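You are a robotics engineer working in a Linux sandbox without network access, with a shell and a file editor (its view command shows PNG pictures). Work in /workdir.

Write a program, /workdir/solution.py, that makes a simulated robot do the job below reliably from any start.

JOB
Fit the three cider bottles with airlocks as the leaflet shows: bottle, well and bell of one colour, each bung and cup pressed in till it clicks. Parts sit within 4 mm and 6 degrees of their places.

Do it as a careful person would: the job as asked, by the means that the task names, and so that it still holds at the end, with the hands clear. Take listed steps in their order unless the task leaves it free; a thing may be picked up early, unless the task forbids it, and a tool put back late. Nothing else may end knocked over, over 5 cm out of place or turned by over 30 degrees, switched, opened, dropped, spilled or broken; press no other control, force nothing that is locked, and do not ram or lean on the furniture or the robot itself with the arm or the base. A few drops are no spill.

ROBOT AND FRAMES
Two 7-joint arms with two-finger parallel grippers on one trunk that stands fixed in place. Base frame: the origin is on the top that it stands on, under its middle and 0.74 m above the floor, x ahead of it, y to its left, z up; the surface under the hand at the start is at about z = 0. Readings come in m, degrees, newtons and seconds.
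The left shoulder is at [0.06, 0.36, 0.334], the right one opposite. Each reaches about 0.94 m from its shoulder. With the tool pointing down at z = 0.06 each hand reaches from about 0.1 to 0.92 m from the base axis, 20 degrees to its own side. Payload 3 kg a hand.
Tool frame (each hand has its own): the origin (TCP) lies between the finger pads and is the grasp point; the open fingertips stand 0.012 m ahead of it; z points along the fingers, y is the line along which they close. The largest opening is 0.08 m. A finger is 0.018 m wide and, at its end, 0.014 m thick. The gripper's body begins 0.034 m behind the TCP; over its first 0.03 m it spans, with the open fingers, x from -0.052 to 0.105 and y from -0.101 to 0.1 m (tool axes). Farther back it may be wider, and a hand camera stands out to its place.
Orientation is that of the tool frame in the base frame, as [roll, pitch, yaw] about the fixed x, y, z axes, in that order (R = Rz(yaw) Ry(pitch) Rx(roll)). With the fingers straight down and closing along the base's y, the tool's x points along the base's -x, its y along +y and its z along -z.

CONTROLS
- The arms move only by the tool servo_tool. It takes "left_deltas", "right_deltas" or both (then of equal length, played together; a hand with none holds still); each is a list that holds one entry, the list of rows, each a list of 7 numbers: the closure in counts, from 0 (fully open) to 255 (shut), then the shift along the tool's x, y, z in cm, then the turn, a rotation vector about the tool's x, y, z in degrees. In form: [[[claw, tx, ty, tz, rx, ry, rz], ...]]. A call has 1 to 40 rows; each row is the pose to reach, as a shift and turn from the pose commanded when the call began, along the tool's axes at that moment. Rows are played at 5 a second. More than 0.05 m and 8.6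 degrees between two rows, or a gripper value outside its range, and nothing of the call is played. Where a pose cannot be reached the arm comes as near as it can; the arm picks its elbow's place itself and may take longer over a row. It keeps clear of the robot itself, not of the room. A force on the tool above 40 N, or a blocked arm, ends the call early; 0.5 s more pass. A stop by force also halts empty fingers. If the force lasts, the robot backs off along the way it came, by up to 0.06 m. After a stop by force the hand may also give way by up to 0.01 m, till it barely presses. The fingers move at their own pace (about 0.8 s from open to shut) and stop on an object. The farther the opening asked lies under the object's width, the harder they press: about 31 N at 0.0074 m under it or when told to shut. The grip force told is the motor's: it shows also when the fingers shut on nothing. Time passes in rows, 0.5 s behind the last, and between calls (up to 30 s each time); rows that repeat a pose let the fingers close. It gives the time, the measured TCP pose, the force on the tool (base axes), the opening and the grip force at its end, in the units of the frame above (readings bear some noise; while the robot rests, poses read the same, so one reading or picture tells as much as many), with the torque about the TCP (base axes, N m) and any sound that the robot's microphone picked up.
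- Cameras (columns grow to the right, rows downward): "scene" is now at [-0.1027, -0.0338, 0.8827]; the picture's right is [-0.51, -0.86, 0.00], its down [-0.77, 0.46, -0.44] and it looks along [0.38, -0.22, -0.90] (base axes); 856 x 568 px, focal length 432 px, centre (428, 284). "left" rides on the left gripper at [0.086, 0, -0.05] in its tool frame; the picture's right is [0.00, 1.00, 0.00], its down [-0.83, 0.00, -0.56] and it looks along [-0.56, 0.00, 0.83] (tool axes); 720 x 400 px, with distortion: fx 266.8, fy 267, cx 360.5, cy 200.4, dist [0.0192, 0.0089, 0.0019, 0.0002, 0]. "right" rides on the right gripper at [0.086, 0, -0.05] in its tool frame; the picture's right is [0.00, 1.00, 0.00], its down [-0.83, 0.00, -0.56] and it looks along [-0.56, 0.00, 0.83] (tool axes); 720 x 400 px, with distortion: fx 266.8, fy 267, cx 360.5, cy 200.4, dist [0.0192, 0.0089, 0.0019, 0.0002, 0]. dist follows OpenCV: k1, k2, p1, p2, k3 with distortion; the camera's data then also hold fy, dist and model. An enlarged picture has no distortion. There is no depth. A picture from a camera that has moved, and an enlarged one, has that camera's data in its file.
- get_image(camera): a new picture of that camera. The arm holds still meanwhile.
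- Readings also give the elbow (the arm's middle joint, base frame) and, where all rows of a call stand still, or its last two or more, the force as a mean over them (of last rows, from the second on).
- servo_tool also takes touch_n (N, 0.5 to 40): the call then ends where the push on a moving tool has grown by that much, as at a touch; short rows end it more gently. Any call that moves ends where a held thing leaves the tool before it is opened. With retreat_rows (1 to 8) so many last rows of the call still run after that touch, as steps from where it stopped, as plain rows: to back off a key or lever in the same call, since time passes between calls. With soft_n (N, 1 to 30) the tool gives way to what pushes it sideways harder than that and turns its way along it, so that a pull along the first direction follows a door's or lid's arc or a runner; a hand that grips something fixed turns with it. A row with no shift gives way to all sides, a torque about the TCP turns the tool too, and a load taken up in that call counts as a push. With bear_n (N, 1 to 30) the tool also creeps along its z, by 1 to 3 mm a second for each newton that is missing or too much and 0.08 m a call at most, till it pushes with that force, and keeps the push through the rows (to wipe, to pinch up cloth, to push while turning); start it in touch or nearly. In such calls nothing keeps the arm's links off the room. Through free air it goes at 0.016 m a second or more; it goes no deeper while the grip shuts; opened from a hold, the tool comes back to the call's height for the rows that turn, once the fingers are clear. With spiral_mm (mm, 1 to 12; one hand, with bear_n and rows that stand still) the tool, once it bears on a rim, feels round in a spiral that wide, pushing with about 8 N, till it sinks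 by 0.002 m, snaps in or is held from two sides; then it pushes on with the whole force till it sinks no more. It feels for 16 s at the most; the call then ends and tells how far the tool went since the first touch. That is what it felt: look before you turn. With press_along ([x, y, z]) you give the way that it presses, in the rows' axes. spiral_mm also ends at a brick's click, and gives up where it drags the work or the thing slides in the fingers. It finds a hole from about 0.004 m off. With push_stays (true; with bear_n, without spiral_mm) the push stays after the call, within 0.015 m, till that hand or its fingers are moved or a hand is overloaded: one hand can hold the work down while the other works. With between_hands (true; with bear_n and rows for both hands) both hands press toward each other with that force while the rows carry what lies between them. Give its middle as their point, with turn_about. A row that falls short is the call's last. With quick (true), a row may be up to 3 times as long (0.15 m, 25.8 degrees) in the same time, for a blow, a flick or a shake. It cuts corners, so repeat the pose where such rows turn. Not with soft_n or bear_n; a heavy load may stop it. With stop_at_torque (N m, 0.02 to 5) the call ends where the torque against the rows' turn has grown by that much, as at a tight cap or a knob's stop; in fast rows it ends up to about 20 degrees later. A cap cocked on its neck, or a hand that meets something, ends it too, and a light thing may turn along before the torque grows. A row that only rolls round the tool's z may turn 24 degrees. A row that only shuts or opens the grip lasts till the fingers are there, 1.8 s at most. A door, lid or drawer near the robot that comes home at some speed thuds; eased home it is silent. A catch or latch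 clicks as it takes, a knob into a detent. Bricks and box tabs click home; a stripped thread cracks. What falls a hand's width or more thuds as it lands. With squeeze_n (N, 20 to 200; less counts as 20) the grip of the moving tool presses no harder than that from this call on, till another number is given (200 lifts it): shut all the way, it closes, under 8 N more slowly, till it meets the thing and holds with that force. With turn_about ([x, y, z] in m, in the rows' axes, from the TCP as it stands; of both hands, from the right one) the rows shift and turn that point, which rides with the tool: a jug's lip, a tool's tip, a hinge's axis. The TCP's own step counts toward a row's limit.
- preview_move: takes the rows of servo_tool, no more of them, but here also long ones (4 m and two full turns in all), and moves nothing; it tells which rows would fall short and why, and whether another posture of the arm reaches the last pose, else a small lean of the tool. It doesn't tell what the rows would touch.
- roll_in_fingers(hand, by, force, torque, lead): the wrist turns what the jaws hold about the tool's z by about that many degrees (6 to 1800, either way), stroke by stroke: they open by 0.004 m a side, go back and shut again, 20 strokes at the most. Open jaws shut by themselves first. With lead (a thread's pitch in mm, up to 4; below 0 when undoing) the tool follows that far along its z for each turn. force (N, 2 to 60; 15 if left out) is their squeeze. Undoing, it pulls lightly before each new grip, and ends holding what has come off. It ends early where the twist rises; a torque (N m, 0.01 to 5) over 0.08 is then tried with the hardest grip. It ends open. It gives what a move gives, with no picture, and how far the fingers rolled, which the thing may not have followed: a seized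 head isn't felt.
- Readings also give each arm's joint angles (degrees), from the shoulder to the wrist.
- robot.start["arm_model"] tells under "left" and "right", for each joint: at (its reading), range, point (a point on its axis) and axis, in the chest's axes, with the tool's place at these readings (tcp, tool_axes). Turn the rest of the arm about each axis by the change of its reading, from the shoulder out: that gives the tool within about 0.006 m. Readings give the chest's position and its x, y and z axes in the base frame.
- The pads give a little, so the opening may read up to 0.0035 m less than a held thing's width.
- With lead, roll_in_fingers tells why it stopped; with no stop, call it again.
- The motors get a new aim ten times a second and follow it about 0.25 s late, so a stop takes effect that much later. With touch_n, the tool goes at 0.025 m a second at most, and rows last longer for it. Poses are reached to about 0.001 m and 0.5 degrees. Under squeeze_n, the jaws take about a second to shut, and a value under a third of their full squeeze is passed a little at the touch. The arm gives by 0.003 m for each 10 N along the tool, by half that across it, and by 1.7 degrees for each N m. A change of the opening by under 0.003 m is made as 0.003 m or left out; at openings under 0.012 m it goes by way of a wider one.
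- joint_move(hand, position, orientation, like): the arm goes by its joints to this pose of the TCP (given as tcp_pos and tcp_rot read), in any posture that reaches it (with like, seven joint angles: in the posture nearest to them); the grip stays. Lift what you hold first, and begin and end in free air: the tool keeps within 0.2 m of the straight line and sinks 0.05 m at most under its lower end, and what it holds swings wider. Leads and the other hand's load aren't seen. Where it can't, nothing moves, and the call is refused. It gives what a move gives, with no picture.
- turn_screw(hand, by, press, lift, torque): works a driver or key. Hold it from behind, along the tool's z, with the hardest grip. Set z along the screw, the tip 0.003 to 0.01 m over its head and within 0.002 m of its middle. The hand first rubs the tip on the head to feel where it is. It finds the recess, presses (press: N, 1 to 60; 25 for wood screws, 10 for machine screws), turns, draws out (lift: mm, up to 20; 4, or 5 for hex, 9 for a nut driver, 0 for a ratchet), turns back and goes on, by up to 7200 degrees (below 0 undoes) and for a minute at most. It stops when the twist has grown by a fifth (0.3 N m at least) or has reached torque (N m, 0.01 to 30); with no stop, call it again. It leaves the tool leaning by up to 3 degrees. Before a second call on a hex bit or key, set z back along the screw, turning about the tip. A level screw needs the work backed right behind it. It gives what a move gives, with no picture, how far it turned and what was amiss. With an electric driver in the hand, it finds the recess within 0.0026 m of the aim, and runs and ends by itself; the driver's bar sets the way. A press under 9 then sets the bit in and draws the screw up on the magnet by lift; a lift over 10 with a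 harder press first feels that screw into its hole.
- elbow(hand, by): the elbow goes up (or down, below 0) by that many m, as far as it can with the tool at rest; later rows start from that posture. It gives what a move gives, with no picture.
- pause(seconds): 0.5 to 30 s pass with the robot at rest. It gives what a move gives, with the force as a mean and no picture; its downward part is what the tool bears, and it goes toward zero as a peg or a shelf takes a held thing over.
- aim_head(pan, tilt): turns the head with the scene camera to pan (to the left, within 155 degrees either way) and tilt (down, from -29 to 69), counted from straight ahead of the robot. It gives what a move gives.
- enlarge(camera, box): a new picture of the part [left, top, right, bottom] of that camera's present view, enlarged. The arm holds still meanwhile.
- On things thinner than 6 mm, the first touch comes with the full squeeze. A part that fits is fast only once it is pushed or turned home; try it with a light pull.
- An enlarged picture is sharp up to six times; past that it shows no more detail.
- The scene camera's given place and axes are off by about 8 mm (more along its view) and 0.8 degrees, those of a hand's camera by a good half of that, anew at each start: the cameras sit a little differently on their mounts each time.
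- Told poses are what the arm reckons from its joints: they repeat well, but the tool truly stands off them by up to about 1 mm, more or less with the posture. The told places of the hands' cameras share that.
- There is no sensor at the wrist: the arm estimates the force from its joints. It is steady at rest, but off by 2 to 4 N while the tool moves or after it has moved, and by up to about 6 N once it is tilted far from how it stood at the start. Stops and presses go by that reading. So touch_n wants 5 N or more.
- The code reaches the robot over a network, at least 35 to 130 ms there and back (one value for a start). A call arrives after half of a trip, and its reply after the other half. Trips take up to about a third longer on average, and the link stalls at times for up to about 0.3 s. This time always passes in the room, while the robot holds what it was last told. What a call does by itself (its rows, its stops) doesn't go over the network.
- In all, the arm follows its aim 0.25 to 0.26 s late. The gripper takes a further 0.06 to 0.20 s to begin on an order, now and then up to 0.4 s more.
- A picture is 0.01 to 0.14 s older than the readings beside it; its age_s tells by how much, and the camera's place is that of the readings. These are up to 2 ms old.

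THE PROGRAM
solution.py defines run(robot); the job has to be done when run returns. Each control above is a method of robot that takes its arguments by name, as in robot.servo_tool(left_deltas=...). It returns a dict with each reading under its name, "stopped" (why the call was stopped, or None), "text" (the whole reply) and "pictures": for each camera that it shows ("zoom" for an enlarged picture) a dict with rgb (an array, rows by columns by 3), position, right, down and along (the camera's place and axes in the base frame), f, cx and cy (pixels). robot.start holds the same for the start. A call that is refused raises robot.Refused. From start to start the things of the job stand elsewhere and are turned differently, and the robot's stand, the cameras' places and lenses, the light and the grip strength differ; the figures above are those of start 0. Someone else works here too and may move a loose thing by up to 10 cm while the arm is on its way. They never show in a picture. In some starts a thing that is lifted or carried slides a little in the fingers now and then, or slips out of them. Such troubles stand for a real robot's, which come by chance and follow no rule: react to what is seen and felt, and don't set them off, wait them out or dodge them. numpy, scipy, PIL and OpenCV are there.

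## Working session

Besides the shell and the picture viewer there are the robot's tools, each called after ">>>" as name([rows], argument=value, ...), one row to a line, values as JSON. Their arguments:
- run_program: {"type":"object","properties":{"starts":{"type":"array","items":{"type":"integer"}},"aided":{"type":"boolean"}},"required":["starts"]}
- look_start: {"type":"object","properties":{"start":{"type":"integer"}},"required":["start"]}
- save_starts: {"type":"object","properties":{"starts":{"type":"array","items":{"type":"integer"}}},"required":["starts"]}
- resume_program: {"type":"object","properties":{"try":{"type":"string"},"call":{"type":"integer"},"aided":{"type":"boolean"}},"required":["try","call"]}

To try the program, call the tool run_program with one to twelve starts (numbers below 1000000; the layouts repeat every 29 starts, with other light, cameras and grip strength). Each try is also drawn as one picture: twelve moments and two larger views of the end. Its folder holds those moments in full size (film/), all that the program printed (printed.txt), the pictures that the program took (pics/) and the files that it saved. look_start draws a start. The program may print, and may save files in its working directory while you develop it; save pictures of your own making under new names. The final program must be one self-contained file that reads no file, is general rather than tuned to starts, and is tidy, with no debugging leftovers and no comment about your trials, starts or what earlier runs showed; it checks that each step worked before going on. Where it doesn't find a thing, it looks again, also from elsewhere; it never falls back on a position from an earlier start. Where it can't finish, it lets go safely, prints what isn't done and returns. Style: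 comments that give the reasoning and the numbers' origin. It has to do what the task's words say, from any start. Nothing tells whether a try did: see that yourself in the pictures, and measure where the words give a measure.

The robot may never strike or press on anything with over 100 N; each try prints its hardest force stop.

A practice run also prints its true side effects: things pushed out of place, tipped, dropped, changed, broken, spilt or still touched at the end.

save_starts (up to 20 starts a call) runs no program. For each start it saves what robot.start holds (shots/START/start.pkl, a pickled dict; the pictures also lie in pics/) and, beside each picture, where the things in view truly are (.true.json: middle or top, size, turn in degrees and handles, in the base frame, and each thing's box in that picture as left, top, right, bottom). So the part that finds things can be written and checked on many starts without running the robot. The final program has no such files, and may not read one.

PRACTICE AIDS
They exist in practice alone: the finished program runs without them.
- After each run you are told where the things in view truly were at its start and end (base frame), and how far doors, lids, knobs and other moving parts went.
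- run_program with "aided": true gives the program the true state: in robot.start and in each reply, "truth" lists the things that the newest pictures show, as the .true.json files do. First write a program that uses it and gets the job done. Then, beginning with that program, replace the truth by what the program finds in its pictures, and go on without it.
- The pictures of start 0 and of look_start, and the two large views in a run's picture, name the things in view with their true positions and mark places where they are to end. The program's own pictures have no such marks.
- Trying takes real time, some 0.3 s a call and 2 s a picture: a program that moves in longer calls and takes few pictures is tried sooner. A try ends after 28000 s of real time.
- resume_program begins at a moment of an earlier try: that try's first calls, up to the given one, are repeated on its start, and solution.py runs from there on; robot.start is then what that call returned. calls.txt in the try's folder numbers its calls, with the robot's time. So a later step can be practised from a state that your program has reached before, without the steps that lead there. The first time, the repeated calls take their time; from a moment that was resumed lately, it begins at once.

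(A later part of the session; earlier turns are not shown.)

```bash
cd /workdir && python3 -c "
import json,pickle
for s in range(20,29):
    st=pickle.load(open(f'shots/{s}/start.pkl','rb'))
    T=json.load(open(f'shots/{s}/pics/000_scene.true.json'))['things']
    print('==',s,'L',st['left_tcp_pos'],'R',st['right_tcp_pos'],'head',st['text'].split('head pan, tilt:')[1].strip()[:16], 'cam',st['pictures']['scene']['position'], st['pictures']['scene']['f'])
    for t in sorted(T,key=lambda t:t['name'].split()[-1]):
        print('   ',t['name'][:14].ljust(14),t['centre'],int(t['yaw']),t['tilt'], {k:v for k,v in t.items() if k not in ('name','centre','size','yaw','tilt','foot_top_z','box')} or '')
"
cat > solution.py <<'E'
def run(robot):
    print(dir(robot))
    for box in ([335,90,510,245],[335,110,425,175],[420,110,510,190],[335,160,425,225],[420,170,510,240],[350,235,500,335],[490,240,630,335],[440,320,600,385],[240,195,380,370]):
        r=robot.enlarge(camera='scene',box=box)
        print(r['text'], {k:(v if k!='rgb' else v.shape) for k,v in r['pictures']['zoom'].items()})
E
```

```text
== 20 L [0.4215, 0.5132, 0.2995] R [0.5616, 0.0393, 0.307] head [21.2, 61.0] cam [-0.0941  0.0256  0.8863] 400.8
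    green airlock  [0.479, -0.111, 0.028] 65 0 
    yellow airlock [0.182, -0.11, 0.043] -6 0 
    red airlock be [0.326, 0.024, 0.043] 58 0 
    airlock board  [0.287, -0.051, 0.016] -83 0 
    green cider bo [0.36, 0.661, 0.084] -108 0 
    yellow cider b [0.486, 0.536, 0.084] 27 0 
    red cider bott [0.387, 0.43, 0.084] 59 0 
    rubber bung    [0.168, -0.012, 0.031] -44 0 
    rubber bung    [0.184, 0.062, 0.016] -89 0 
    rubber bung    [0.39, -0.177, 0.016] -28 0 
    airlock cup    [0.411, 0.149, 0.019] 176 90 
    airlock cup    [0.129, 0.092, 0.019] 56 90 
    airlock cup    [0.347, -0.07, 0.034] 59 90 
    leaflet        [0.613, 0.19, 0.133] -99 0 
== 21 L [0.5452, 0.1576, 0.3437] R [0.4997, -0.3258, 0.2929] head [1.4, 66.2] cam [-0.0967  0.0016  0.8801] 372.5
    green airlock  [0.458, -0.209, 0.028] -144 0 
    yellow airlock [0.292, -0.416, 0.028] -66 0 
    red airlock be [0.37, -0.102, 0.028] 137 0 
    airlock board  [0.318, -0.245, 0.016] -84 0 
    green cider bo [0.243, 0.365, 0.084] 43 0 
    yellow cider b [0.375, 0.337, 0.084] -83 0 
    red cider bott [0.126, -0.034, 0.084] -57 0 
    rubber bung    [0.156, -0.252, 0.016] 167 0 
    rubber bung    [0.191, -0.082, 0.013] -79 65 
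    rubber bung    [0.251, -0.279, 0.031] 8 0 
    airlock cup    [0.352, 0.101, 0.019] -113 90 
    airlock cup    [0.324, -0.011, 0.035] -119 90 
    airlock cup    [0.43, -0.452, 0.02] 38 63 
    leaflet        [0.61, 0.139, 0.133] -92 0 
== 22 L [0.5384, 0.1744, 0.2832] R [0.532, -0.2877, 0.2746] head [4.1, 65.8] cam [-0.0962  0.0045  0.8806] 389.4
    green airlock  [0.404, -0.246, 0.043] -29 0 
    yellow airlock [0.339, 0.034, 0.028] -70 0 
    red airlock be [0.272, -0.349, 0.043] -113 0 
    airlock board  [0.309, -0.254, 0.016] -88 0 
    green cider bo [0.244, 0.309, 0.084] -160 0 
    yellow cider b [0.379, 0.338, 0.084] -19 0 
    red cider bott [0.127, 0.155, 0.084] -99 0 
    rubber bung    [0.309, -0.439, 0.016] 88 0 
    rubber bung    [0.367, -0.356, 0.031] 30 0 
    rubber bung    [0.399, -0.422, 0.016] -70 0 
    airlock cup    [0.371, 0.132, 0.019] 36 90 
    airlock cup    [0.14, -0.161, 0.02] 148 63 
    airlock cup    [0.122, -0.127, 0.019] -29 90 
    leaflet        [0.613, 0.148, 0.133] -89 0 
== 23 L [0.5396, 0.376, 0.2637] R [0.5269, -0.1563, 0.3139] head [15.7, 63.5] cam [-0.0953  0.0182  0.8832] 420.3
    green airlock  [0.264, -0.121, 0.043] -150 0 
    yellow airlock [0.467, -0.213, 0.028] 90 0 
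    red airlock be [0.165, 0.041, 0.028] 128 0 
    airlock board  [0.317, -0.179, 0.016] -89 0 
    green cider bo [0.408, 0.25, 0.084] -18 0 
    yellow cider b [0.265, 0.403, 0.084] -28 0 
    rubber bung    [0.384, 0.08, 0.016] -174 180 
    rubber bung    [0.156, -0.091, 0.016] -118 0 
    rubber bung    [0.375, -0.154, 0.031] -170 0 
    airlock cup    [0.348, -0.337, 0.019] 137 90 
    airlock cup    [0.413, -0.004, 0.019] -41 90 
    airlock cup    [0.21, -0.322, 0.019] -134 90 
    leaflet        [0.616, 0.167, 0.133] -99 0 
== 24 L [0.5627, -0.0333, 0.2603] R [0.4735, -0.4949, 0.3353] head [-19.1, 63.5] cam [-0.0965 -0.022   0.8833] 412.4
    green airlock  [0.248, -0.599, 0.028] -121 0 
    yellow airlock [0.408, -0.266, 0.028] -105 0 
    red airlock be [0.415, -0.616, 0.028] -129 0 
    airlock board  [0.32, -0.465, 0.016] -90 0 
    green cider bo [0.291, 0.192, 0.084] 98 0 
    yellow cider b [0.379, 0.092, 0.084] 65 0 
    red cider bott [0.184, 0.053, 0.084] 130 0 
    rubber bung    [0.382, -0.288, 0.016] -108 180 
    rubber bung    [0.146, -0.209, 0.016] -54 0 
    rubber bung    [0.433, -0.55, 0.031] 5 0 
    airlock cup    [0.243, -0.351, 0.034] -123 90 
    airlock cup    [0.414, -0.693, 0.019] -35 90 
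    leaflet        [0.604, -0.166, 0.133] -106 0 
== 25 L [0.5459, 0.27, 0.3404] R [0.4663, -0.2518, 0.3078] head [7.9, 64.2] cam [-0.0945  0.0092  0.8824] 430.1
    green airlock  [0.488, -0.231, 0.028] -115 0 
    yellow airlock [0.489, -0.143, 0.028] -96 0 
    red airlock be [0.228, 0.084, 0.044] -4 0 
    airlock board  [0.32, -0.165, 0.016] -90 0 
    green cider bo [0.394, 0.268, 0.084] -135 0 
    yellow cider b [0.402, 0.158, 0.084] -180 0 
    red cider bott [0.426, 0.445, 0.084] 39 0 
    rubber bung    [0.313, -0.296, 0.016] -26 0 
    rubber bung    [0.373, -0.197, 0.031] 164 0 
    rubber bung    [0.178, -0.163, 0.016] 96 0 
    airlock cup    [0.284, -0.146, 0.034] 168 90 
    airlock cup    [0.468, 0.052, 0.019] -171 90 
    airlock cup    [0.138, -0.107, 0.02] -30 63 
    leaflet        [0.586, 0.148, 0.133] -93 0 
== 26 L [0.4965, 0.2154, 0.3189] R [0.5219, -0.2411, 0.3565] head [-0.9, 65.0] cam [-0.0949 -0.001   0.8814] 328.1
    green airlock  [0.452, -0.179, 0.028] 57 0 
    yellow airlock [0.396, 0.096, 0.023] -18 128 
    red airlock be [0.433, -0.329, 0.028] 53 0 
    airlock board  [0.305, -0.17, 0.016] -89 0 
    green cider bo [0.241, 0.419, 0.084] 8 0 
    yellow cider b [0.331, 0.372, 0.084] 160 0 
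    red cider bott [0.406, 0.242, 0.084] -157 0 
    rubber bung    [0.203, -0.307, 0.016] -15 0 
    rubber bung    [0.184, 0.096, 0.014] -93 90 
    rubber bung    [0.368, 0.013, 0.016] -89 0 
    airlock cup    [0.183, -0.013, 0.019] -137 91 
    airlock cup    [0.391, -0.346, 0.019] 141 90 
    airlock cup    [0.338, -0.24, 0.034] -170 90 
    leaflet        [0.611, 0.083, 0.133] -88 0 
== 27 L [0.5556, -0.0456, 0.3522] R [0.4875, -0.4621, 0.2615] head [-5.9, 61.5] cam [-0.0905 -0.0072  0.8857] 384.2
    green airlock  [0.302, -0.447, 0.043] -88 0 
    yellow airlock [0.142, -0.095, 0.028] -142 0 
    red airlock be [0.295, -0.223, 0.028] -173 0 
    airlock board  [0.336, -0.376, 0.016] -88 0 
    green cider bo [0.4, 0.08, 0.084] -47 0 
    yellow cider b [0.425, 0.238, 0.084] -168 0 
    red cider bott [0.206, 0.218, 0.084] 64 0 
    rubber bung    [0.445, -0.54, 0.016] -45 180 
    rubber bung    [0.406, -0.094, 0.016] -121 0 
    rubber bung    [0.327, -0.534, 0.016] -18 0 
    airlock cup    [0.387, -0.168, 0.019] 140 90 
    airlock cup    [0.406, -0.219, 0.019] 111 90 
    leaflet        [0.602, 0.057, 0.133] -96 0 
== 28 L [0.4185, 0.5263, 0.3607] R [0.5514, 0.0962, 0.2877] head [32.0, 64.2] cam [-0.1038  0.0351  0.8825] 345.8
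    green airlock  [0.141, -0.084, 0.028] -100 0 
    yellow airlock [0.361, 0.024, 0.043] -113 0 
    red airlock be [0.453, -0.152, 0.028] 33 0 
    airlock board  [0.325, -0.051, 0.016] -89 0 
    green cider bo [0.245, 0.643, 0.084] -138 0 
    yellow cider b [0.342, 0.613, 0.084] 33 0 
    red cider bott [0.412, 0.464, 0.084] 130 0 
    rubber bung    [0.173, -0.167, 0.016] 59 0 
    rubber bung    [0.37, -0.205, 0.016] 21 0 
    rubber bung    [0.24, -0.22, 0.016] 52 0 
    airlock cup    [0.164, 0.128, 0.019] 178 90 
    airlock cup    [0.278, 0.002, 0.034] -18 90 
    airlock cup    [0.469, -0.085, 0.019] -79 91 
    leaflet        [0.607, 0.199, 0.133] -86 0 
```

>>> run_program(starts=[1], aided=true)

```text
start 1: the program ran to its end; ended at 1 s after 9 calls; force stops 0; side effects: none; picture: runs/004_start1/film.png
truly, at the start (base frame, m): green cider bottle middle [0.253, 0.358, 0.084], turned -2.0 degrees; green airlock bell middle [0.403, -0.113, 0.028], turned 174.0 degrees; yellow cider bottle middle [0.401, 0.441, 0.084], turned -63.0 degrees; yellow airlock bell middle [0.265, -0.06, 0.044], turned 130.0 degrees; red cider bottle middle [0.138, 0.183, 0.084], turned 158.0 degrees; red airlock bell middle [0.177, -0.172, 0.028], turned 123.0 degrees; rubber bung middle [0.38, -0.429, 0.016], turned 34.0 degrees; airlock cup middle [0.407, 0.157, 0.019], turned -153.0 degrees; rubber bung middle [0.34, 0.01, 0.016], turned -51.0 degrees; airlock cup middle [0.145, -0.087, 0.019], turned 111.0 degrees; rubber bung middle [0.174, -0.336, 0.016], turned -19.0 degrees; airlock cup middle [0.163, -0.267, 0.019], turned -106.0 degrees; leaflet middle [0.602, 0.102, 0.133], turned -101.0 degrees
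truly, at the end (base frame, m): green cider bottle middle [0.253, 0.358, 0.084], turned -2.0 degrees; green airlock bell middle [0.403, -0.113, 0.028], turned 174.0 degrees; yellow cider bottle middle [0.401, 0.441, 0.084], turned -63.0 degrees; yellow airlock bell middle [0.265, -0.06, 0.044], turned 130.0 degrees; red cider bottle middle [0.138, 0.183, 0.084], turned 158.0 degrees; red airlock bell middle [0.177, -0.172, 0.028], turned 123.0 degrees; rubber bung middle [0.38, -0.429, 0.016], turned 34.0 degrees; airlock cup middle [0.407, 0.157, 0.019], turned -153.0 degrees; rubber bung middle [0.34, 0.01, 0.016], turned -51.0 degrees; airlock cup middle [0.145, -0.087, 0.019], turned 111.0 degrees; rubber bung middle [0.174, -0.336, 0.016], turned -19.0 degrees; airlock cup middle [0.163, -0.267, 0.019], turned -106.0 degrees; leaflet middle [0.602, 0.102, 0.133], turned -101.0 degrees
y': 710.9, 'age_s': 0.04, 'rgb': (568, 856, 3)}
8.74 times; it has an f, cx and cy of its own {'position': array([-0.0949,  0.0064,  0.8818]), 'right': array([ 0.098 , -0.9952,  0.    ]), 'down': array([-0.9003, -0.0886, -0.4262]), 'along': array([ 0.4241,  0.0418, -0.9046]), 'f': 3208.6, 'cx': 847.4, 'cy': 1520.5, 'age_s': 0.026, 'rgb': (568, 856, 3)}
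7.10 times; it has an f, cx and cy of its own {'position': array([-0.0949,  0.0064,  0.8818]), 'right': array([ 0.098 , -0.9952,  0.    ]), 'down': array([-0.9003, -0.0886, -0.4262]), 'along': array([ 0.4241,  0.0418, -0.9046]), 'f': 2607.0, 'cx': 165.3, 'cy': 1235.4, 'age_s': 0.016, 'rgb': (568, 856, 3)}
8.74 times; it has an f, cx and cy of its own {'position': array([-0.0949,  0.0064,  0.8818]), 'right': array([ 0.098 , -0.9952,  0.    ]), 'down': array([-0.9003, -0.0886, -0.4262]), 'along': array([ 0.4241,  0.0418, -0.9046]), 'f': 3208.6, 'cx': 847.4, 'cy': 1083.6, 'age_s': 0.049, 'rgb': (568, 856, 3)}
8.11 times; it has an f, cx and cy of its own {'position': array([-0.0949,  0.0064,  0.8818]), 'right': array([ 0.098 , -0.9952,  0.    ]), 'down': array([-0.9003, -0.0886, -0.4262]), 'along': array([ 0.4241,  0.0418, -0.9046]), 'f': 2979.4, 'cx': 127.8, 'cy': 925.0, 'age_s': 0.035, 'rgb': (568, 856, 3)}
5.68 times; it has an f, cx and cy of its own {'position': array([-0.0949,  0.0064,  0.8818]), 'right': array([ 0.098 , -0.9952,  0.    ]), 'down': array([-0.9003, -0.0886, -0.4262]), 'along': array([ 0.4241,  0.0418, -0.9046]), 'f': 2085.6, 'cx': 445.0, 'cy': 278.3, 'age_s': 0.035, 'rgb': (568, 856, 3)}
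5.98 times; it has an f, cx and cy of its own {'position': array([-0.0949,  0.0064,  0.8818]), 'right': array([ 0.098 , -0.9952,  0.    ]), 'down': array([-0.9003, -0.0886, -0.4262]), 'along': array([ 0.4241,  0.0418, -0.9046]), 'f': 2195.3, 'cx': -361.2, 'cy': 263.1, 'age_s': 0.044, 'rgb': (568, 856, 3)}
5.35 times; it has an f, cx and cy of its own {'position': array([-0.0949,  0.0064,  0.8818]), 'right': array([ 0.098 , -0.9952,  0.    ]), 'down': array([-0.9003, -0.0886, -0.4262]), 'along': array([ 0.4241,  0.0418, -0.9046]), 'f': 1964.4, 'cx': -64.2, 'cy': -82.5, 'age_s': 0.034, 'rgb': (568, 856, 3)}
3.25 times; it has an f, cx and cy of its own {'position': array([-0.0949,  0.0064,  0.8818]), 'right': array([ 0.098 , -0.9952,  0.    ]), 'down': array([-0.9003, -0.0886, -0.4262]), 'along': array([ 0.4241,  0.0418, -0.9046]), 'f': 1191.8, 'cx': 811.0, 'cy': 288.9, 'age_s': 0.033, 'rgb': (568, 856, 3)}
```

```bash
cd /workdir && ls -R runs/004_start1 | head -60; cat runs/004_start1/calls.txt; head -c 1500 runs/004_start1/printed.txt
```

```text
runs/004_start1:
calls.txt
film
film.png
pics
printed.txt
solution.py

runs/004_start1/film:
00_0s.png
01_0s.png
02_0s.png
03_0s.png
04_0s.png
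05_0s.png
06_1s.png
07_1s.png
08_1s.png
09_1s.png
10_1s.png
11_1s.png

runs/004_start1/pics:
000_left.json
000_left.png
000_right.json
000_right.png
000_scene.json
000_scene.png
001_zoom.json
001_zoom.png
002_zoom.json
002_zoom.png
003_zoom.json
003_zoom.png
004_zoom.json
004_zoom.png
005_zoom.json
005_zoom.png
006_zoom.json
006_zoom.png
007_zoom.json
007_zoom.png
008_zoom.json
008_zoom.png
009_zoom.json
009_zoom.png
1 0.1 s enlarge
2 0.2 s enlarge
3 0.3 s enlarge
4 0.4 s enlarge
5 0.5 s enlarge
6 0.6 s enlarge
7 0.7 s enlarge
8 0.8 s enlarge
9 0.9 s enlarge
['Refused', '__class__', '__delattr__', '__dict__', '__dir__', '__doc__', '__eq__', '__firstlineno__', '__format__', '__ge__', '__getattr__', '__getattribute__', '__getstate__', '__gt__', '__hash__', '__init__', '__init_subclass__', '__le__', '__lt__', '__module__', '__ne__', '__new__', '__reduce__', '__reduce_ex__', '__repr__', '__setattr__', '__sizeof__', '__static_attributes__', '__str__', '__subclasshook__', '__weakref__', '_answer', '_n', 'start']
3.66 times; it has an f, cx and cy of its own {'position': array([-0.0949,  0.0064,  0.8818]), 'right': array([ 0.098 , -0.9952,  0.    ]), 'down': array([-0.9003, -0.0886, -0.4262]), 'along': array([ 0.4241,  0.0418, -0.9046]), 'f': 1345.5, 'cx': 448.2, 'cy': 710.9, 'age_s': 0.04, 'rgb': (568, 856, 3)}
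8.74 times; it has an f, cx and cy of its own {'position': array([-0.0949,  0.0064,  0.8818]), 'right': array([ 0.098 , -0.9952,  0.    ]), 'down': array([-0.9003, -0.0886, -0.4262]), 'along': array([ 0.4241,  0.0418, -0.9046]), 'f': 3208.6, 'cx': 847.4, 'cy': 1520.5, 'age_s': 0.026, 'rgb': (568, 856, 3)}
7.10 times; it has an f, cx and cy of its own {'position': array([-0.0949,  0.0064,  0.8818]), 'right': array([ 0.098 , -0.9952,  0.    ]), 'down': array([-0.9003, -0.0886, -0.4262]), 'along': array([ 0.4241,  0.0418, -0.9046]), 'f': 2607.0, 'cx': 165.3, 'cy': 1235.4, 'age_s': 0.016, 'rgb': (568, 856, 3)}
8.74 times; it has an f, cx and cy of its own {'position': array([-0.0949,  0.0064,  0.8818]), 'right': array([ 0.098 , -0.9
```

View /workdir/runs/004_start1/film.png

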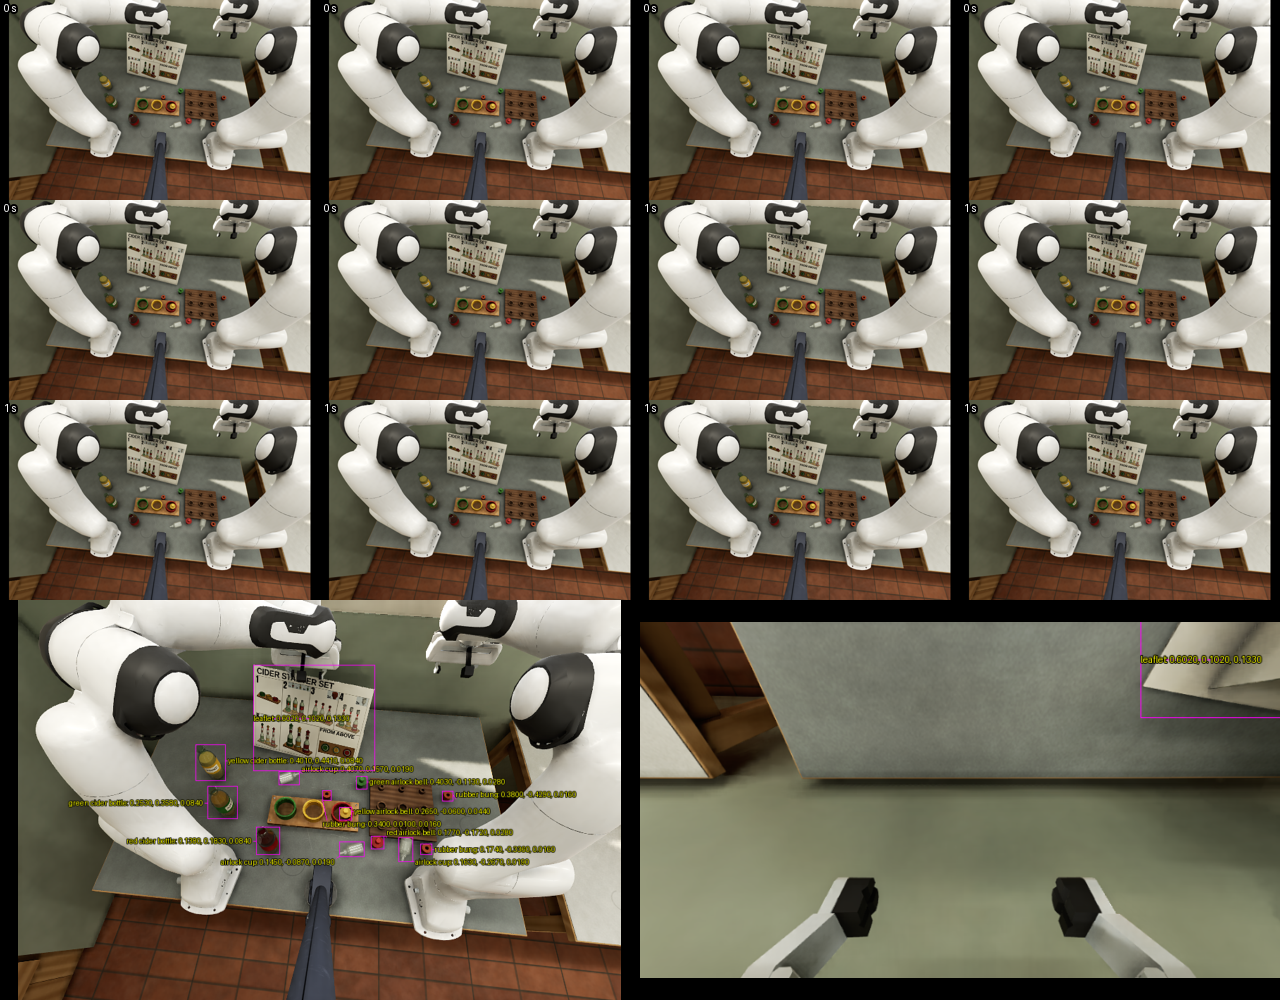

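View /workdir/runs/004_start1/pics/001_zoom.png

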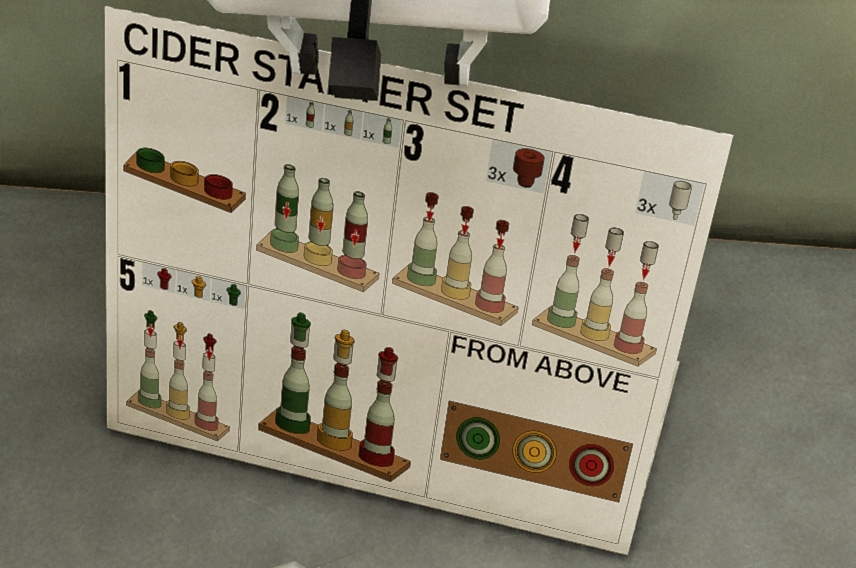

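View /workdir/runs/004_start1/pics/006_zoom.png

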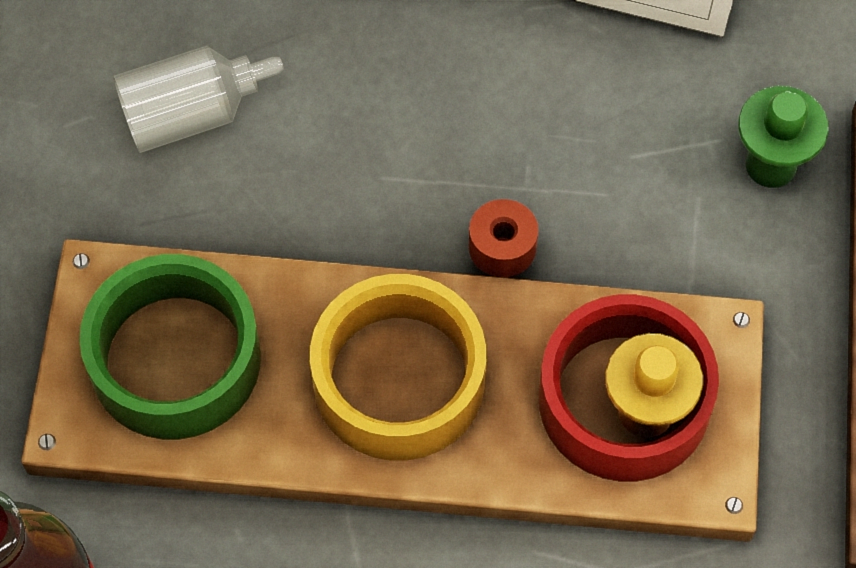

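View /workdir/runs/004_start1/pics/008_zoom.png

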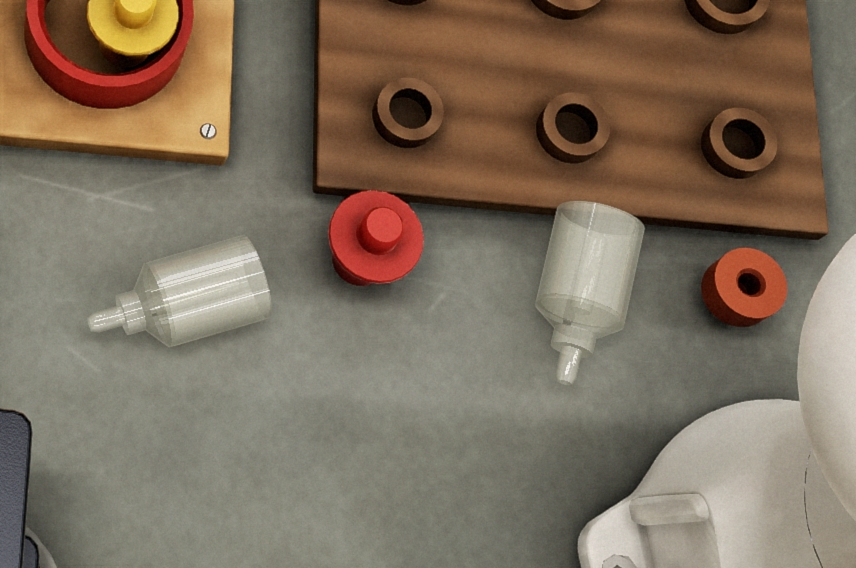

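View /workdir/runs/004_start1/pics/009_zoom.png

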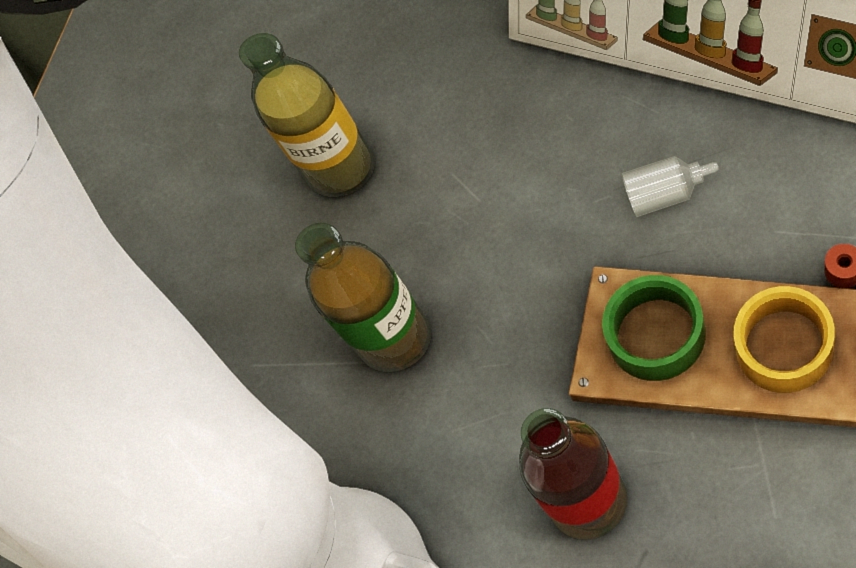

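```bash
cd /workdir && mkdir -p tmp && python3 -c "
import cv2,numpy as np,pickle
ims=[]
for s in range(2,14):
    st=pickle.load(open(f'shots/{s}/start.pkl','rb'))
    im=st['pictures']['scene']['rgb'][:,:,::-1]
    im=im[80:460,160:700].copy()
    cv2.putText(im,str(s),(5,25),0,0.8,(0,255,255),2)
    ims.append(im)
cv2.imwrite('tmp/m.jpg',np.vstack([np.hstack(ims[i*3:i*3+3]) for i in range(4)]),[1,90])
"
```

```text
(no output)
```

View /workdir/tmp/m.jpg

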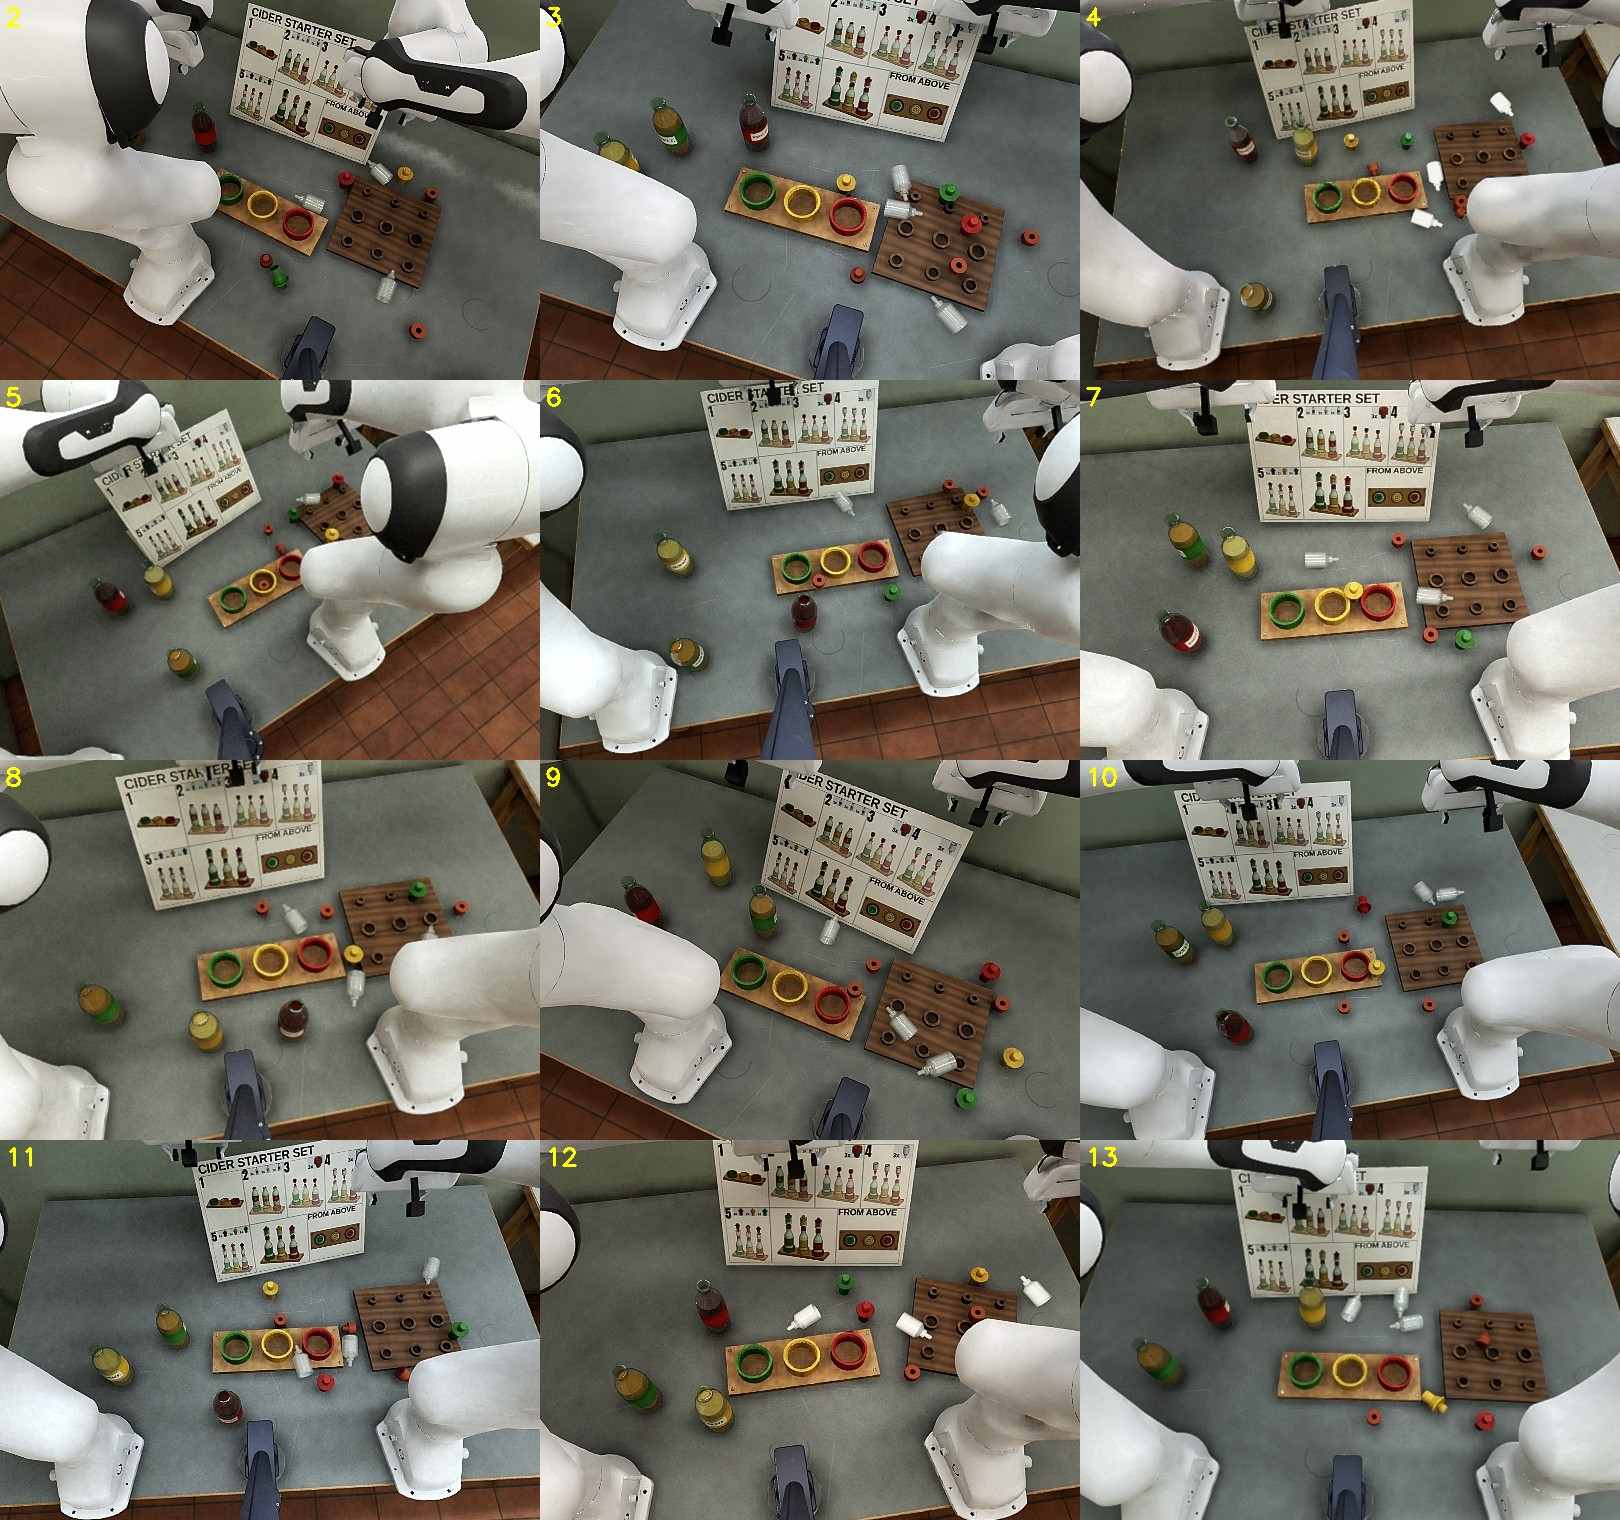

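```bash
mkdir -p /workdir/src && cd /workdir && cat > src/a_head.py <<'E'
import itertools
import math

import cv2
import numpy as np
from scipy.spatial.transform import Rotation

UP = np.array([0.0, 0.0, 1.0])
SIDES = ("left", "right")


def unit(v):
    v = np.asarray(v, float)
    return v / np.maximum(np.linalg.norm(v, axis=-1, keepdims=True), 1e-12)


def turn(axis, degrees):
    return Rotation.from_rotvec(unit(axis) * math.radians(degrees)).as_matrix()


def angle_between(a, b):
    return math.degrees(math.acos(np.clip(unit(a) @ unit(b), -1, 1)))


def pose(R, p):
    T = np.eye(4)
    T[:3, :3], T[:3, 3] = R, p
    return T


def shifted(T, d):
    """The pose T moved by d along the base axes."""
    return pose(T[:3, :3], T[:3, 3] + d)


def apply(T, points):
    return np.asarray(points) @ T[:3, :3].T + T[:3, 3]


def across(axis):
    """Two unit vectors square to the axis and to each other."""
    u = unit(np.cross(axis, UP if abs(axis[2]) < 0.9 else [1.0, 0, 0]))
    return u, np.cross(axis, u)

E
cat > src/b_kin.py <<'E'

# ---------------------------------------------------------------- kinematics
# Link table (modified Denavit-Hartenberg: a, d, twist) as read off robot.start["arm_model"].
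LINKS = [(0, 0.334, 0), (0, 0, -90), (0, 0.316, 90), (0.0825, 0, 90),
         (-0.0825, 0.384, -90), (0, 0, 90), (0.088, 0.207, 90)]
BASE = {"left": np.array([0.06, 0.36, 0.0]), "right": np.array([0.06, -0.36, 0.0])}
# Table angle = sign * reading + offset; the left arm counts its rolling joints the other way round.
SIGN = {"left": np.array([-1, 1, -1, -1, -1, -1, -1]), "right": np.array([1, 1, 1, -1, 1, -1, 1])}
OFFSET = np.array([0, 0, 0, 0, 0, 180, 180])
Q_LOW = np.array([-164, -99, -164, 6, -164, -33, -209.0])
Q_HIGH = np.array([164, 99, 164, 174, 164, 179, 119.0])


def link(i, theta):
    a, d, twist = LINKS[i]
    ca, sa = round(math.cos(math.radians(twist))), round(math.sin(math.radians(twist)))
    c, s = np.cos(theta), np.sin(theta)
    T = np.zeros(np.shape(theta) + (4, 4))
    T[..., 0, 0], T[..., 0, 1], T[..., 0, 3] = c, -s, a
    T[..., 1, 0], T[..., 1, 1], T[..., 1, 2], T[..., 1, 3] = s * ca, c * ca, -sa, -sa * d
    T[..., 2, 0], T[..., 2, 1], T[..., 2, 2], T[..., 2, 3] = s * sa, c * sa, ca, ca * d
    T[..., 3, 3] = 1
    return T


def frames(side, q):
    """The seven link frames for joint readings q (..., 7); the last one is the tool's."""
    theta = np.radians(SIGN[side] * np.asarray(q, float) + OFFSET)
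    T, out = pose(np.eye(3), BASE[side]), []
    for i in range(7):
        T = T @ link(i, theta[..., i])
        out.append(T)
    return np.stack(out, -3)


def postures(side, T, last):
    """Closed-form inverse kinematics: for tool poses T (..., 4, 4) and readings of the last joint
    (...), the four postures (..., 4, 7), NaN where there is none within the joints' ranges."""
    t7 = np.radians(SIGN[side][6] * last + OFFSET[6])
    T6 = T @ np.linalg.inv(link(6, t7))
    R6 = T6[..., :3, :3]
    v = np.einsum("...ji,...j->...i", R6, BASE[side] + [0, 0, LINKS[0][1]] - T6[..., :3, 3])
    d3, a, d5 = LINKS[2][1], LINKS[3][0], LINKS[4][1]
    upper, fore = math.hypot(d3, a), math.hypot(d5, a)
    out = []
    with np.errstate(invalid="ignore"):
        # The distance from shoulder to wrist fixes the elbow, ...
        inner = np.arccos((upper ** 2 + fore ** 2 - (v ** 2).sum(-1)) / (2 * upper * fore))
        t4 = inner + math.atan2(d3, a) + math.atan2(d5, a) - 2 * np.pi
        wx = a - a * np.cos(t4) - d3 * np.sin(t4)
        wy = -d5 + a * np.sin(t4) - d3 * np.cos(t4)
        # ... the shoulder's bearing from the wrist fixes joints 5 and 6, and the rest turns the shoulder.
        s5 = np.arcsin(v[..., 2] / wx)
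        for t5 in (s5, np.pi - s5):
            t6 = np.arctan2(wy, wx * np.cos(t5)) - np.arctan2(v[..., 1], v[..., 0])
            R = R6 @ np.swapaxes((link(3, t4) @ link(4, t5) @ link(5, t6))[..., :3, :3], -1, -2)
            for k in (1, -1):
                t1 = np.arctan2(k * R[..., 1, 2], k * R[..., 0, 2])
                t2 = k * np.arccos(np.clip(R[..., 2, 2], -1, 1))
                t3 = np.arctan2(k * R[..., 2, 1], -k * R[..., 2, 0])
                out.append(np.stack(np.broadcast_arrays(t1, t2, t3, t4, t5, t6, t7), -1))
        q = (np.degrees(np.stack(out, -2)) - OFFSET) * SIGN[side]
        q = (q - Q_LOW) % 360 + Q_LOW
        q[~(q <= Q_HIGH).all(-1)] = np.nan
    return q

E
cat > tmp/t1.py <<'E'
exec(open('src/a_head.py').read()+open('src/b_kin.py').read())
import pickle
np.set_printoptions(precision=4,suppress=True,linewidth=160)
for s in range(0,29,5):
    st=pickle.load(open(f'shots/{s}/start.pkl','rb'))
    for side in SIDES:
        q=np.array(st['arm_model'][side]['at']); F=frames(side,q)
        R=Rotation.from_euler('xyz',st[side+'_tcp_rot'],degrees=True).as_matrix()
        print(s,side,q,(F[6][:3,3]-st[side+'_tcp_pos'])*1000,np.degrees(Rotation.from_matrix(R.T@F[6][:3,:3]).as_rotvec()), np.abs(np.array(st['arm_model'][side]['axis'])-F[:,:3,2]*SIGN[side][:,None]).max().round(3), st['chest position'])
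        P=postures(side,F[6],q[6]); print('   ',np.nanmin(np.abs(P-q).max(-1)), [np.abs(frames(side,p)[6]-F[6]).max() for p in P])
E
python3 tmp/t1.py
```

```text
0 left [28.21 22.15  5.38 91.24 -2.22 66.76 34.15] [-0.2851  0.0273 -0.1423] [-0.037  0.031  0.023] 0.0 [-0.0002, 0.0, 0.3339]
    2.842170943040401e-14 [np.float64(2.220446049250313e-16), np.float64(nan), np.float64(nan), np.float64(nan)]
0 right [-21.25 -23.67  -0.34 138.5   -0.01  65.2  -21.51] [ 0.1272 -0.2402  0.0095] [-0.0297 -0.0184 -0.0529] 0.0 [-0.0002, 0.0, 0.3339]
    2.842170943040401e-14 [np.float64(nan), np.float64(2.7755575615628914e-16), np.float64(nan), np.float64(nan)]
5 left [39.16 22.67  4.5  88.65 -1.8  68.75 43.74] [ 0.0646 -0.0867 -0.0143] [0.042  0.036  0.0261] 0.0 [-0.0001, -0.0002, 0.3341]
    7.105427357601002e-14 [np.float64(2.577148563998044e-16), np.float64(nan), np.float64(nan), np.float64(nan)]
5 right [-25.23 -30.39   1.04 152.85   0.65  57.61 -24.68] [ 0.0938  0.0167 -0.1075] [-0.0506 -0.0434  0.0017] 0.0 [-0.0001, -0.0002, 0.3341]
    2.842170943040401e-14 [np.float64(nan), np.float64(4.473418163675191e-16), np.float64(nan), np.float64(nan)]
10 left [ 25.16   1.91   5.36 117.22  -0.23  60.85  30.56] [-0.0895 -0.1109  0.0226] [-0.0049 -0.036  -0.031 ] 0.0 [-0.0, -0.0001, 0.3341]
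    3.2596148002994596e-13 [np.float64(7.791076811480835e-16), np.float64(nan), np.float64(nan), np.float64(nan)]
10 right [  1.92 -30.34  -0.19 147.96  -0.09  62.3    1.8 ] [-0.1143 -0.0337 -0.1092] [-0.0187  0.0206  0.0023] 0.0 [-0.0, -0.0001, 0.3341]
    1.2434497875801753e-14 [np.float64(nan), np.float64(1.5265566588595902e-16), np.float64(nan), np.float64(nan)]
15 left [ -9.33 -18.25   0.66 141.96   0.25  56.3   -8.81] [0.0609 0.2144 0.1285] [ 0.0029  0.0106 -0.0319] 0.0 [0.0001, -0.0001, 0.3339]
    4.263256414560601e-14 [np.float64(nan), np.float64(3.0205872525446154e-16), np.float64(nan), np.float64(nan)]
15 right [26.21 16.28  5.33 99.02 -1.65 64.79 32.02] [ 0.0488  0.2384 -0.0629] [ 0.0079  0.0118 -0.0108] 0.0 [0.0001, -0.0001, 0.3339]
    7.105427357601002e-14 [np.float64(7.216449660063518e-16), np.float64(nan), np.float64(nan), np.float64(nan)]
20 left [-23.02 -25.04   0.03 149.41   0.    55.64 -23.02] [-0.1912  0.1213  0.0176] [-0.0078  0.0142  0.0272] 0.0 [0.0002, 0.0, 0.334]
    4.973799150320701e-14 [np.float64(nan), np.float64(3.163701939312702e-16), np.float64(nan), np.float64(nan)]
20 right [34.59 17.32  4.42 99.2  -1.47 63.53 39.5 ] [-0.0553  0.0889 -0.1005] [-0.0028 -0.0054  0.0345] 0.0 [0.0002, 0.0, 0.334]
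    2.842170943040401e-14 [np.float64(5.985744669020909e-16), np.float64(nan), np.float64(nan), np.float64(nan)]
25 left [  6.01  -9.4    4.3  128.03   0.81  61.37   9.86] [ 0.2114 -0.0093  0.0133] [0.005  0.0249 0.004 ] 0.0 [-0.0001, 0.0, 0.334]
    9.059419880941277e-14 [np.float64(nan), np.float64(1.0859368959614812e-15), np.float64(nan), np.float64(nan)]
25 right [  6.22 -20.62   8.39 144.01   3.52  56.49  12.12] [-0.0334  0.1679  0.1018] [ 0.0186  0.0288 -0.0127] 0.0 [-0.0001, 0.0, 0.334]
    1.4210854715202004e-14 [np.float64(nan), np.float64(1.1102230246251565e-16), np.float64(nan), np.float64(nan)]
```

```bash
cd /workdir && cat > src/probe_util.py <<'E'

import time, pickle
np.set_printoptions(precision=4, suppress=True, linewidth=170)
def tool_R(z, x):
    z = unit(z); x = unit(np.asarray(x, float) - z * (np.asarray(x, float) @ z))
    return np.stack([x, np.cross(z, x), z], 1)
class P:
    def __init__(s, robot):
        s.r = robot; s.last = dict(robot.start); s.claw = {'left': 0, 'right': 0}; s.shots = []
    def call(s, name, show=False, **k):
        t = time.time(); r = getattr(s.r, name)(**k)
        s.last.update(r)
        print('>', name, 'real %.1f' % (time.time() - t), 't', r.get('t'), 'stopped', r.get('stopped'), list(r.get('pictures', {})))
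        if show: print(r['text'])
        return r
    def T(s, side):
        return pose(Rotation.from_euler('xyz', s.last[side + '_tcp_rot'], degrees=True).as_matrix(), s.last[side + '_tcp_pos'])
    def q(s, side): return np.array(s.last[side + '_joint angles'])
    def best(s, side, T, near=None):
        Q = postures(side, T, np.arange(-205, 116, 1.0)).reshape(-1, 7); Q = Q[~np.isnan(Q).any(1)]
        near = s.q(side) if near is None else near
        m = np.minimum(Q - Q_LOW, Q_HIGH - Q).min(1)
        return Q[np.argmin(np.linalg.norm(Q - near, axis=1) + 8 * np.maximum(0, 20 - m))]
    def jm(s, side, T, q=None, show=False):
        q = s.best(side, T) if q is None else q
        q0 = s.q(side)
        r = s.call('joint_move', show, hand=side, position=[float(v) for v in T[:3, 3]], orientation=[float(v) for v in Rotation.from_matrix(T[:3, :3]).as_euler('xyz', degrees=True)], like=[float(v) for v in q])
        print('   from', q0, 'asked', q.round(1), 'got', s.q(side), 'err mm', (s.T(side)[:3, 3] - T[:3, 3]) * 1000)
    def sv(s, side, T, claw=None, step=0.03, rot=8, show=False, hold=0, **k):
        if claw is not None: s.claw[side] = claw
        D = np.linalg.inv(s.T(side)) @ T
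        v = np.degrees(Rotation.from_matrix(D[:3, :3]).as_rotvec())
        n = max(1, int(np.ceil(max(np.linalg.norm(D[:3, 3]) / step, np.linalg.norm(v) / rot))))
        rows = [[s.claw[side]] + [float(x) for x in np.r_[D[:3, 3] * 100, v] * (i + 1) / n] for i in range(n)]
        rows += [rows[-1]] * hold
        r = s.call('servo_tool', show, **{side + '_deltas': [rows]}, **k)
        print('   q', s.q(side), 'p', s.T(side)[:3, 3], 'err mm', (s.T(side)[:3, 3] - T[:3, 3]) * 1000, 'F', s.last[side + '_contact_force'], 'w', s.last[side + '_gripper_width'], s.last[side + '_grip_force'])
        return r
    def pic(s, cam, box=None, tag=''):
        r = s.call('get_image', camera=cam) if box is None else s.call('enlarge', camera=cam, box=[float(b) for b in box])
        p = dict(list(r['pictures'].values())[0]); p['cam'] = cam; p['tag'] = tag; p['truth'] = r.get('truth')
        p['T'] = {k: s.T(k) for k in SIDES}; p['w'] = {k: s.last[k + '_gripper_width'] for k in SIDES}
        s.shots.append(p); pickle.dump(s.shots, open('shots.pkl', 'wb'))
        return p
E
cat > src/p1.py <<'E'
def run(robot):
    p = P(robot)
    print(robot.start.get('truth'))
    p.sv('left', shifted(p.T('left'), [-0.15, 0.1, 0.15]), show=True)
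    p.sv('right', shifted(p.T('right'), [-0.15, 0.0, 0.15]))
    p.jm('left', pose(tool_R([0, -1, 0], [0, 0, 1]), [0.4, 0.15, 0.45]), show=True)
    p.jm('right', pose(tool_R([0, 0, -1], [-1, 0, 0]), [0.4, -0.15, 0.35]))
    p.pic('left'); p.pic('left', [240, 60, 480, 300])
    p.jm('right', pose(tool_R([0, 0, -1], [0, -1, 0]), [0.4, -0.15, 0.35]))
    p.pic('left'); p.pic('left', [240, 60, 480, 300])
    p.jm('right', pose(tool_R([0, 1, 0], [1, 0, 0]), [0.4, -0.1, 0.45]))
    p.pic('left'); p.pic('scene')
    p.sv('left', pose(tool_R([0, -1, 0], [0, 0, 1]), [0.4, 0.0, 0.45]))
    p.sv('right', pose(tool_R([0, 1, 0], [1, 0, 0]), [0.4, -0.03, 0.45]), show=True)
    p.sv('right', pose(tool_R([0, 1, 0], [1, 0, 0]), [0.4, -0.01, 0.45]), show=True, step=0.005)
    p.pic('left'); p.pic('scene')
E
cat src/a_head.py src/b_kin.py src/probe_util.py src/p1.py > solution.py
```

```text
(no output)
```

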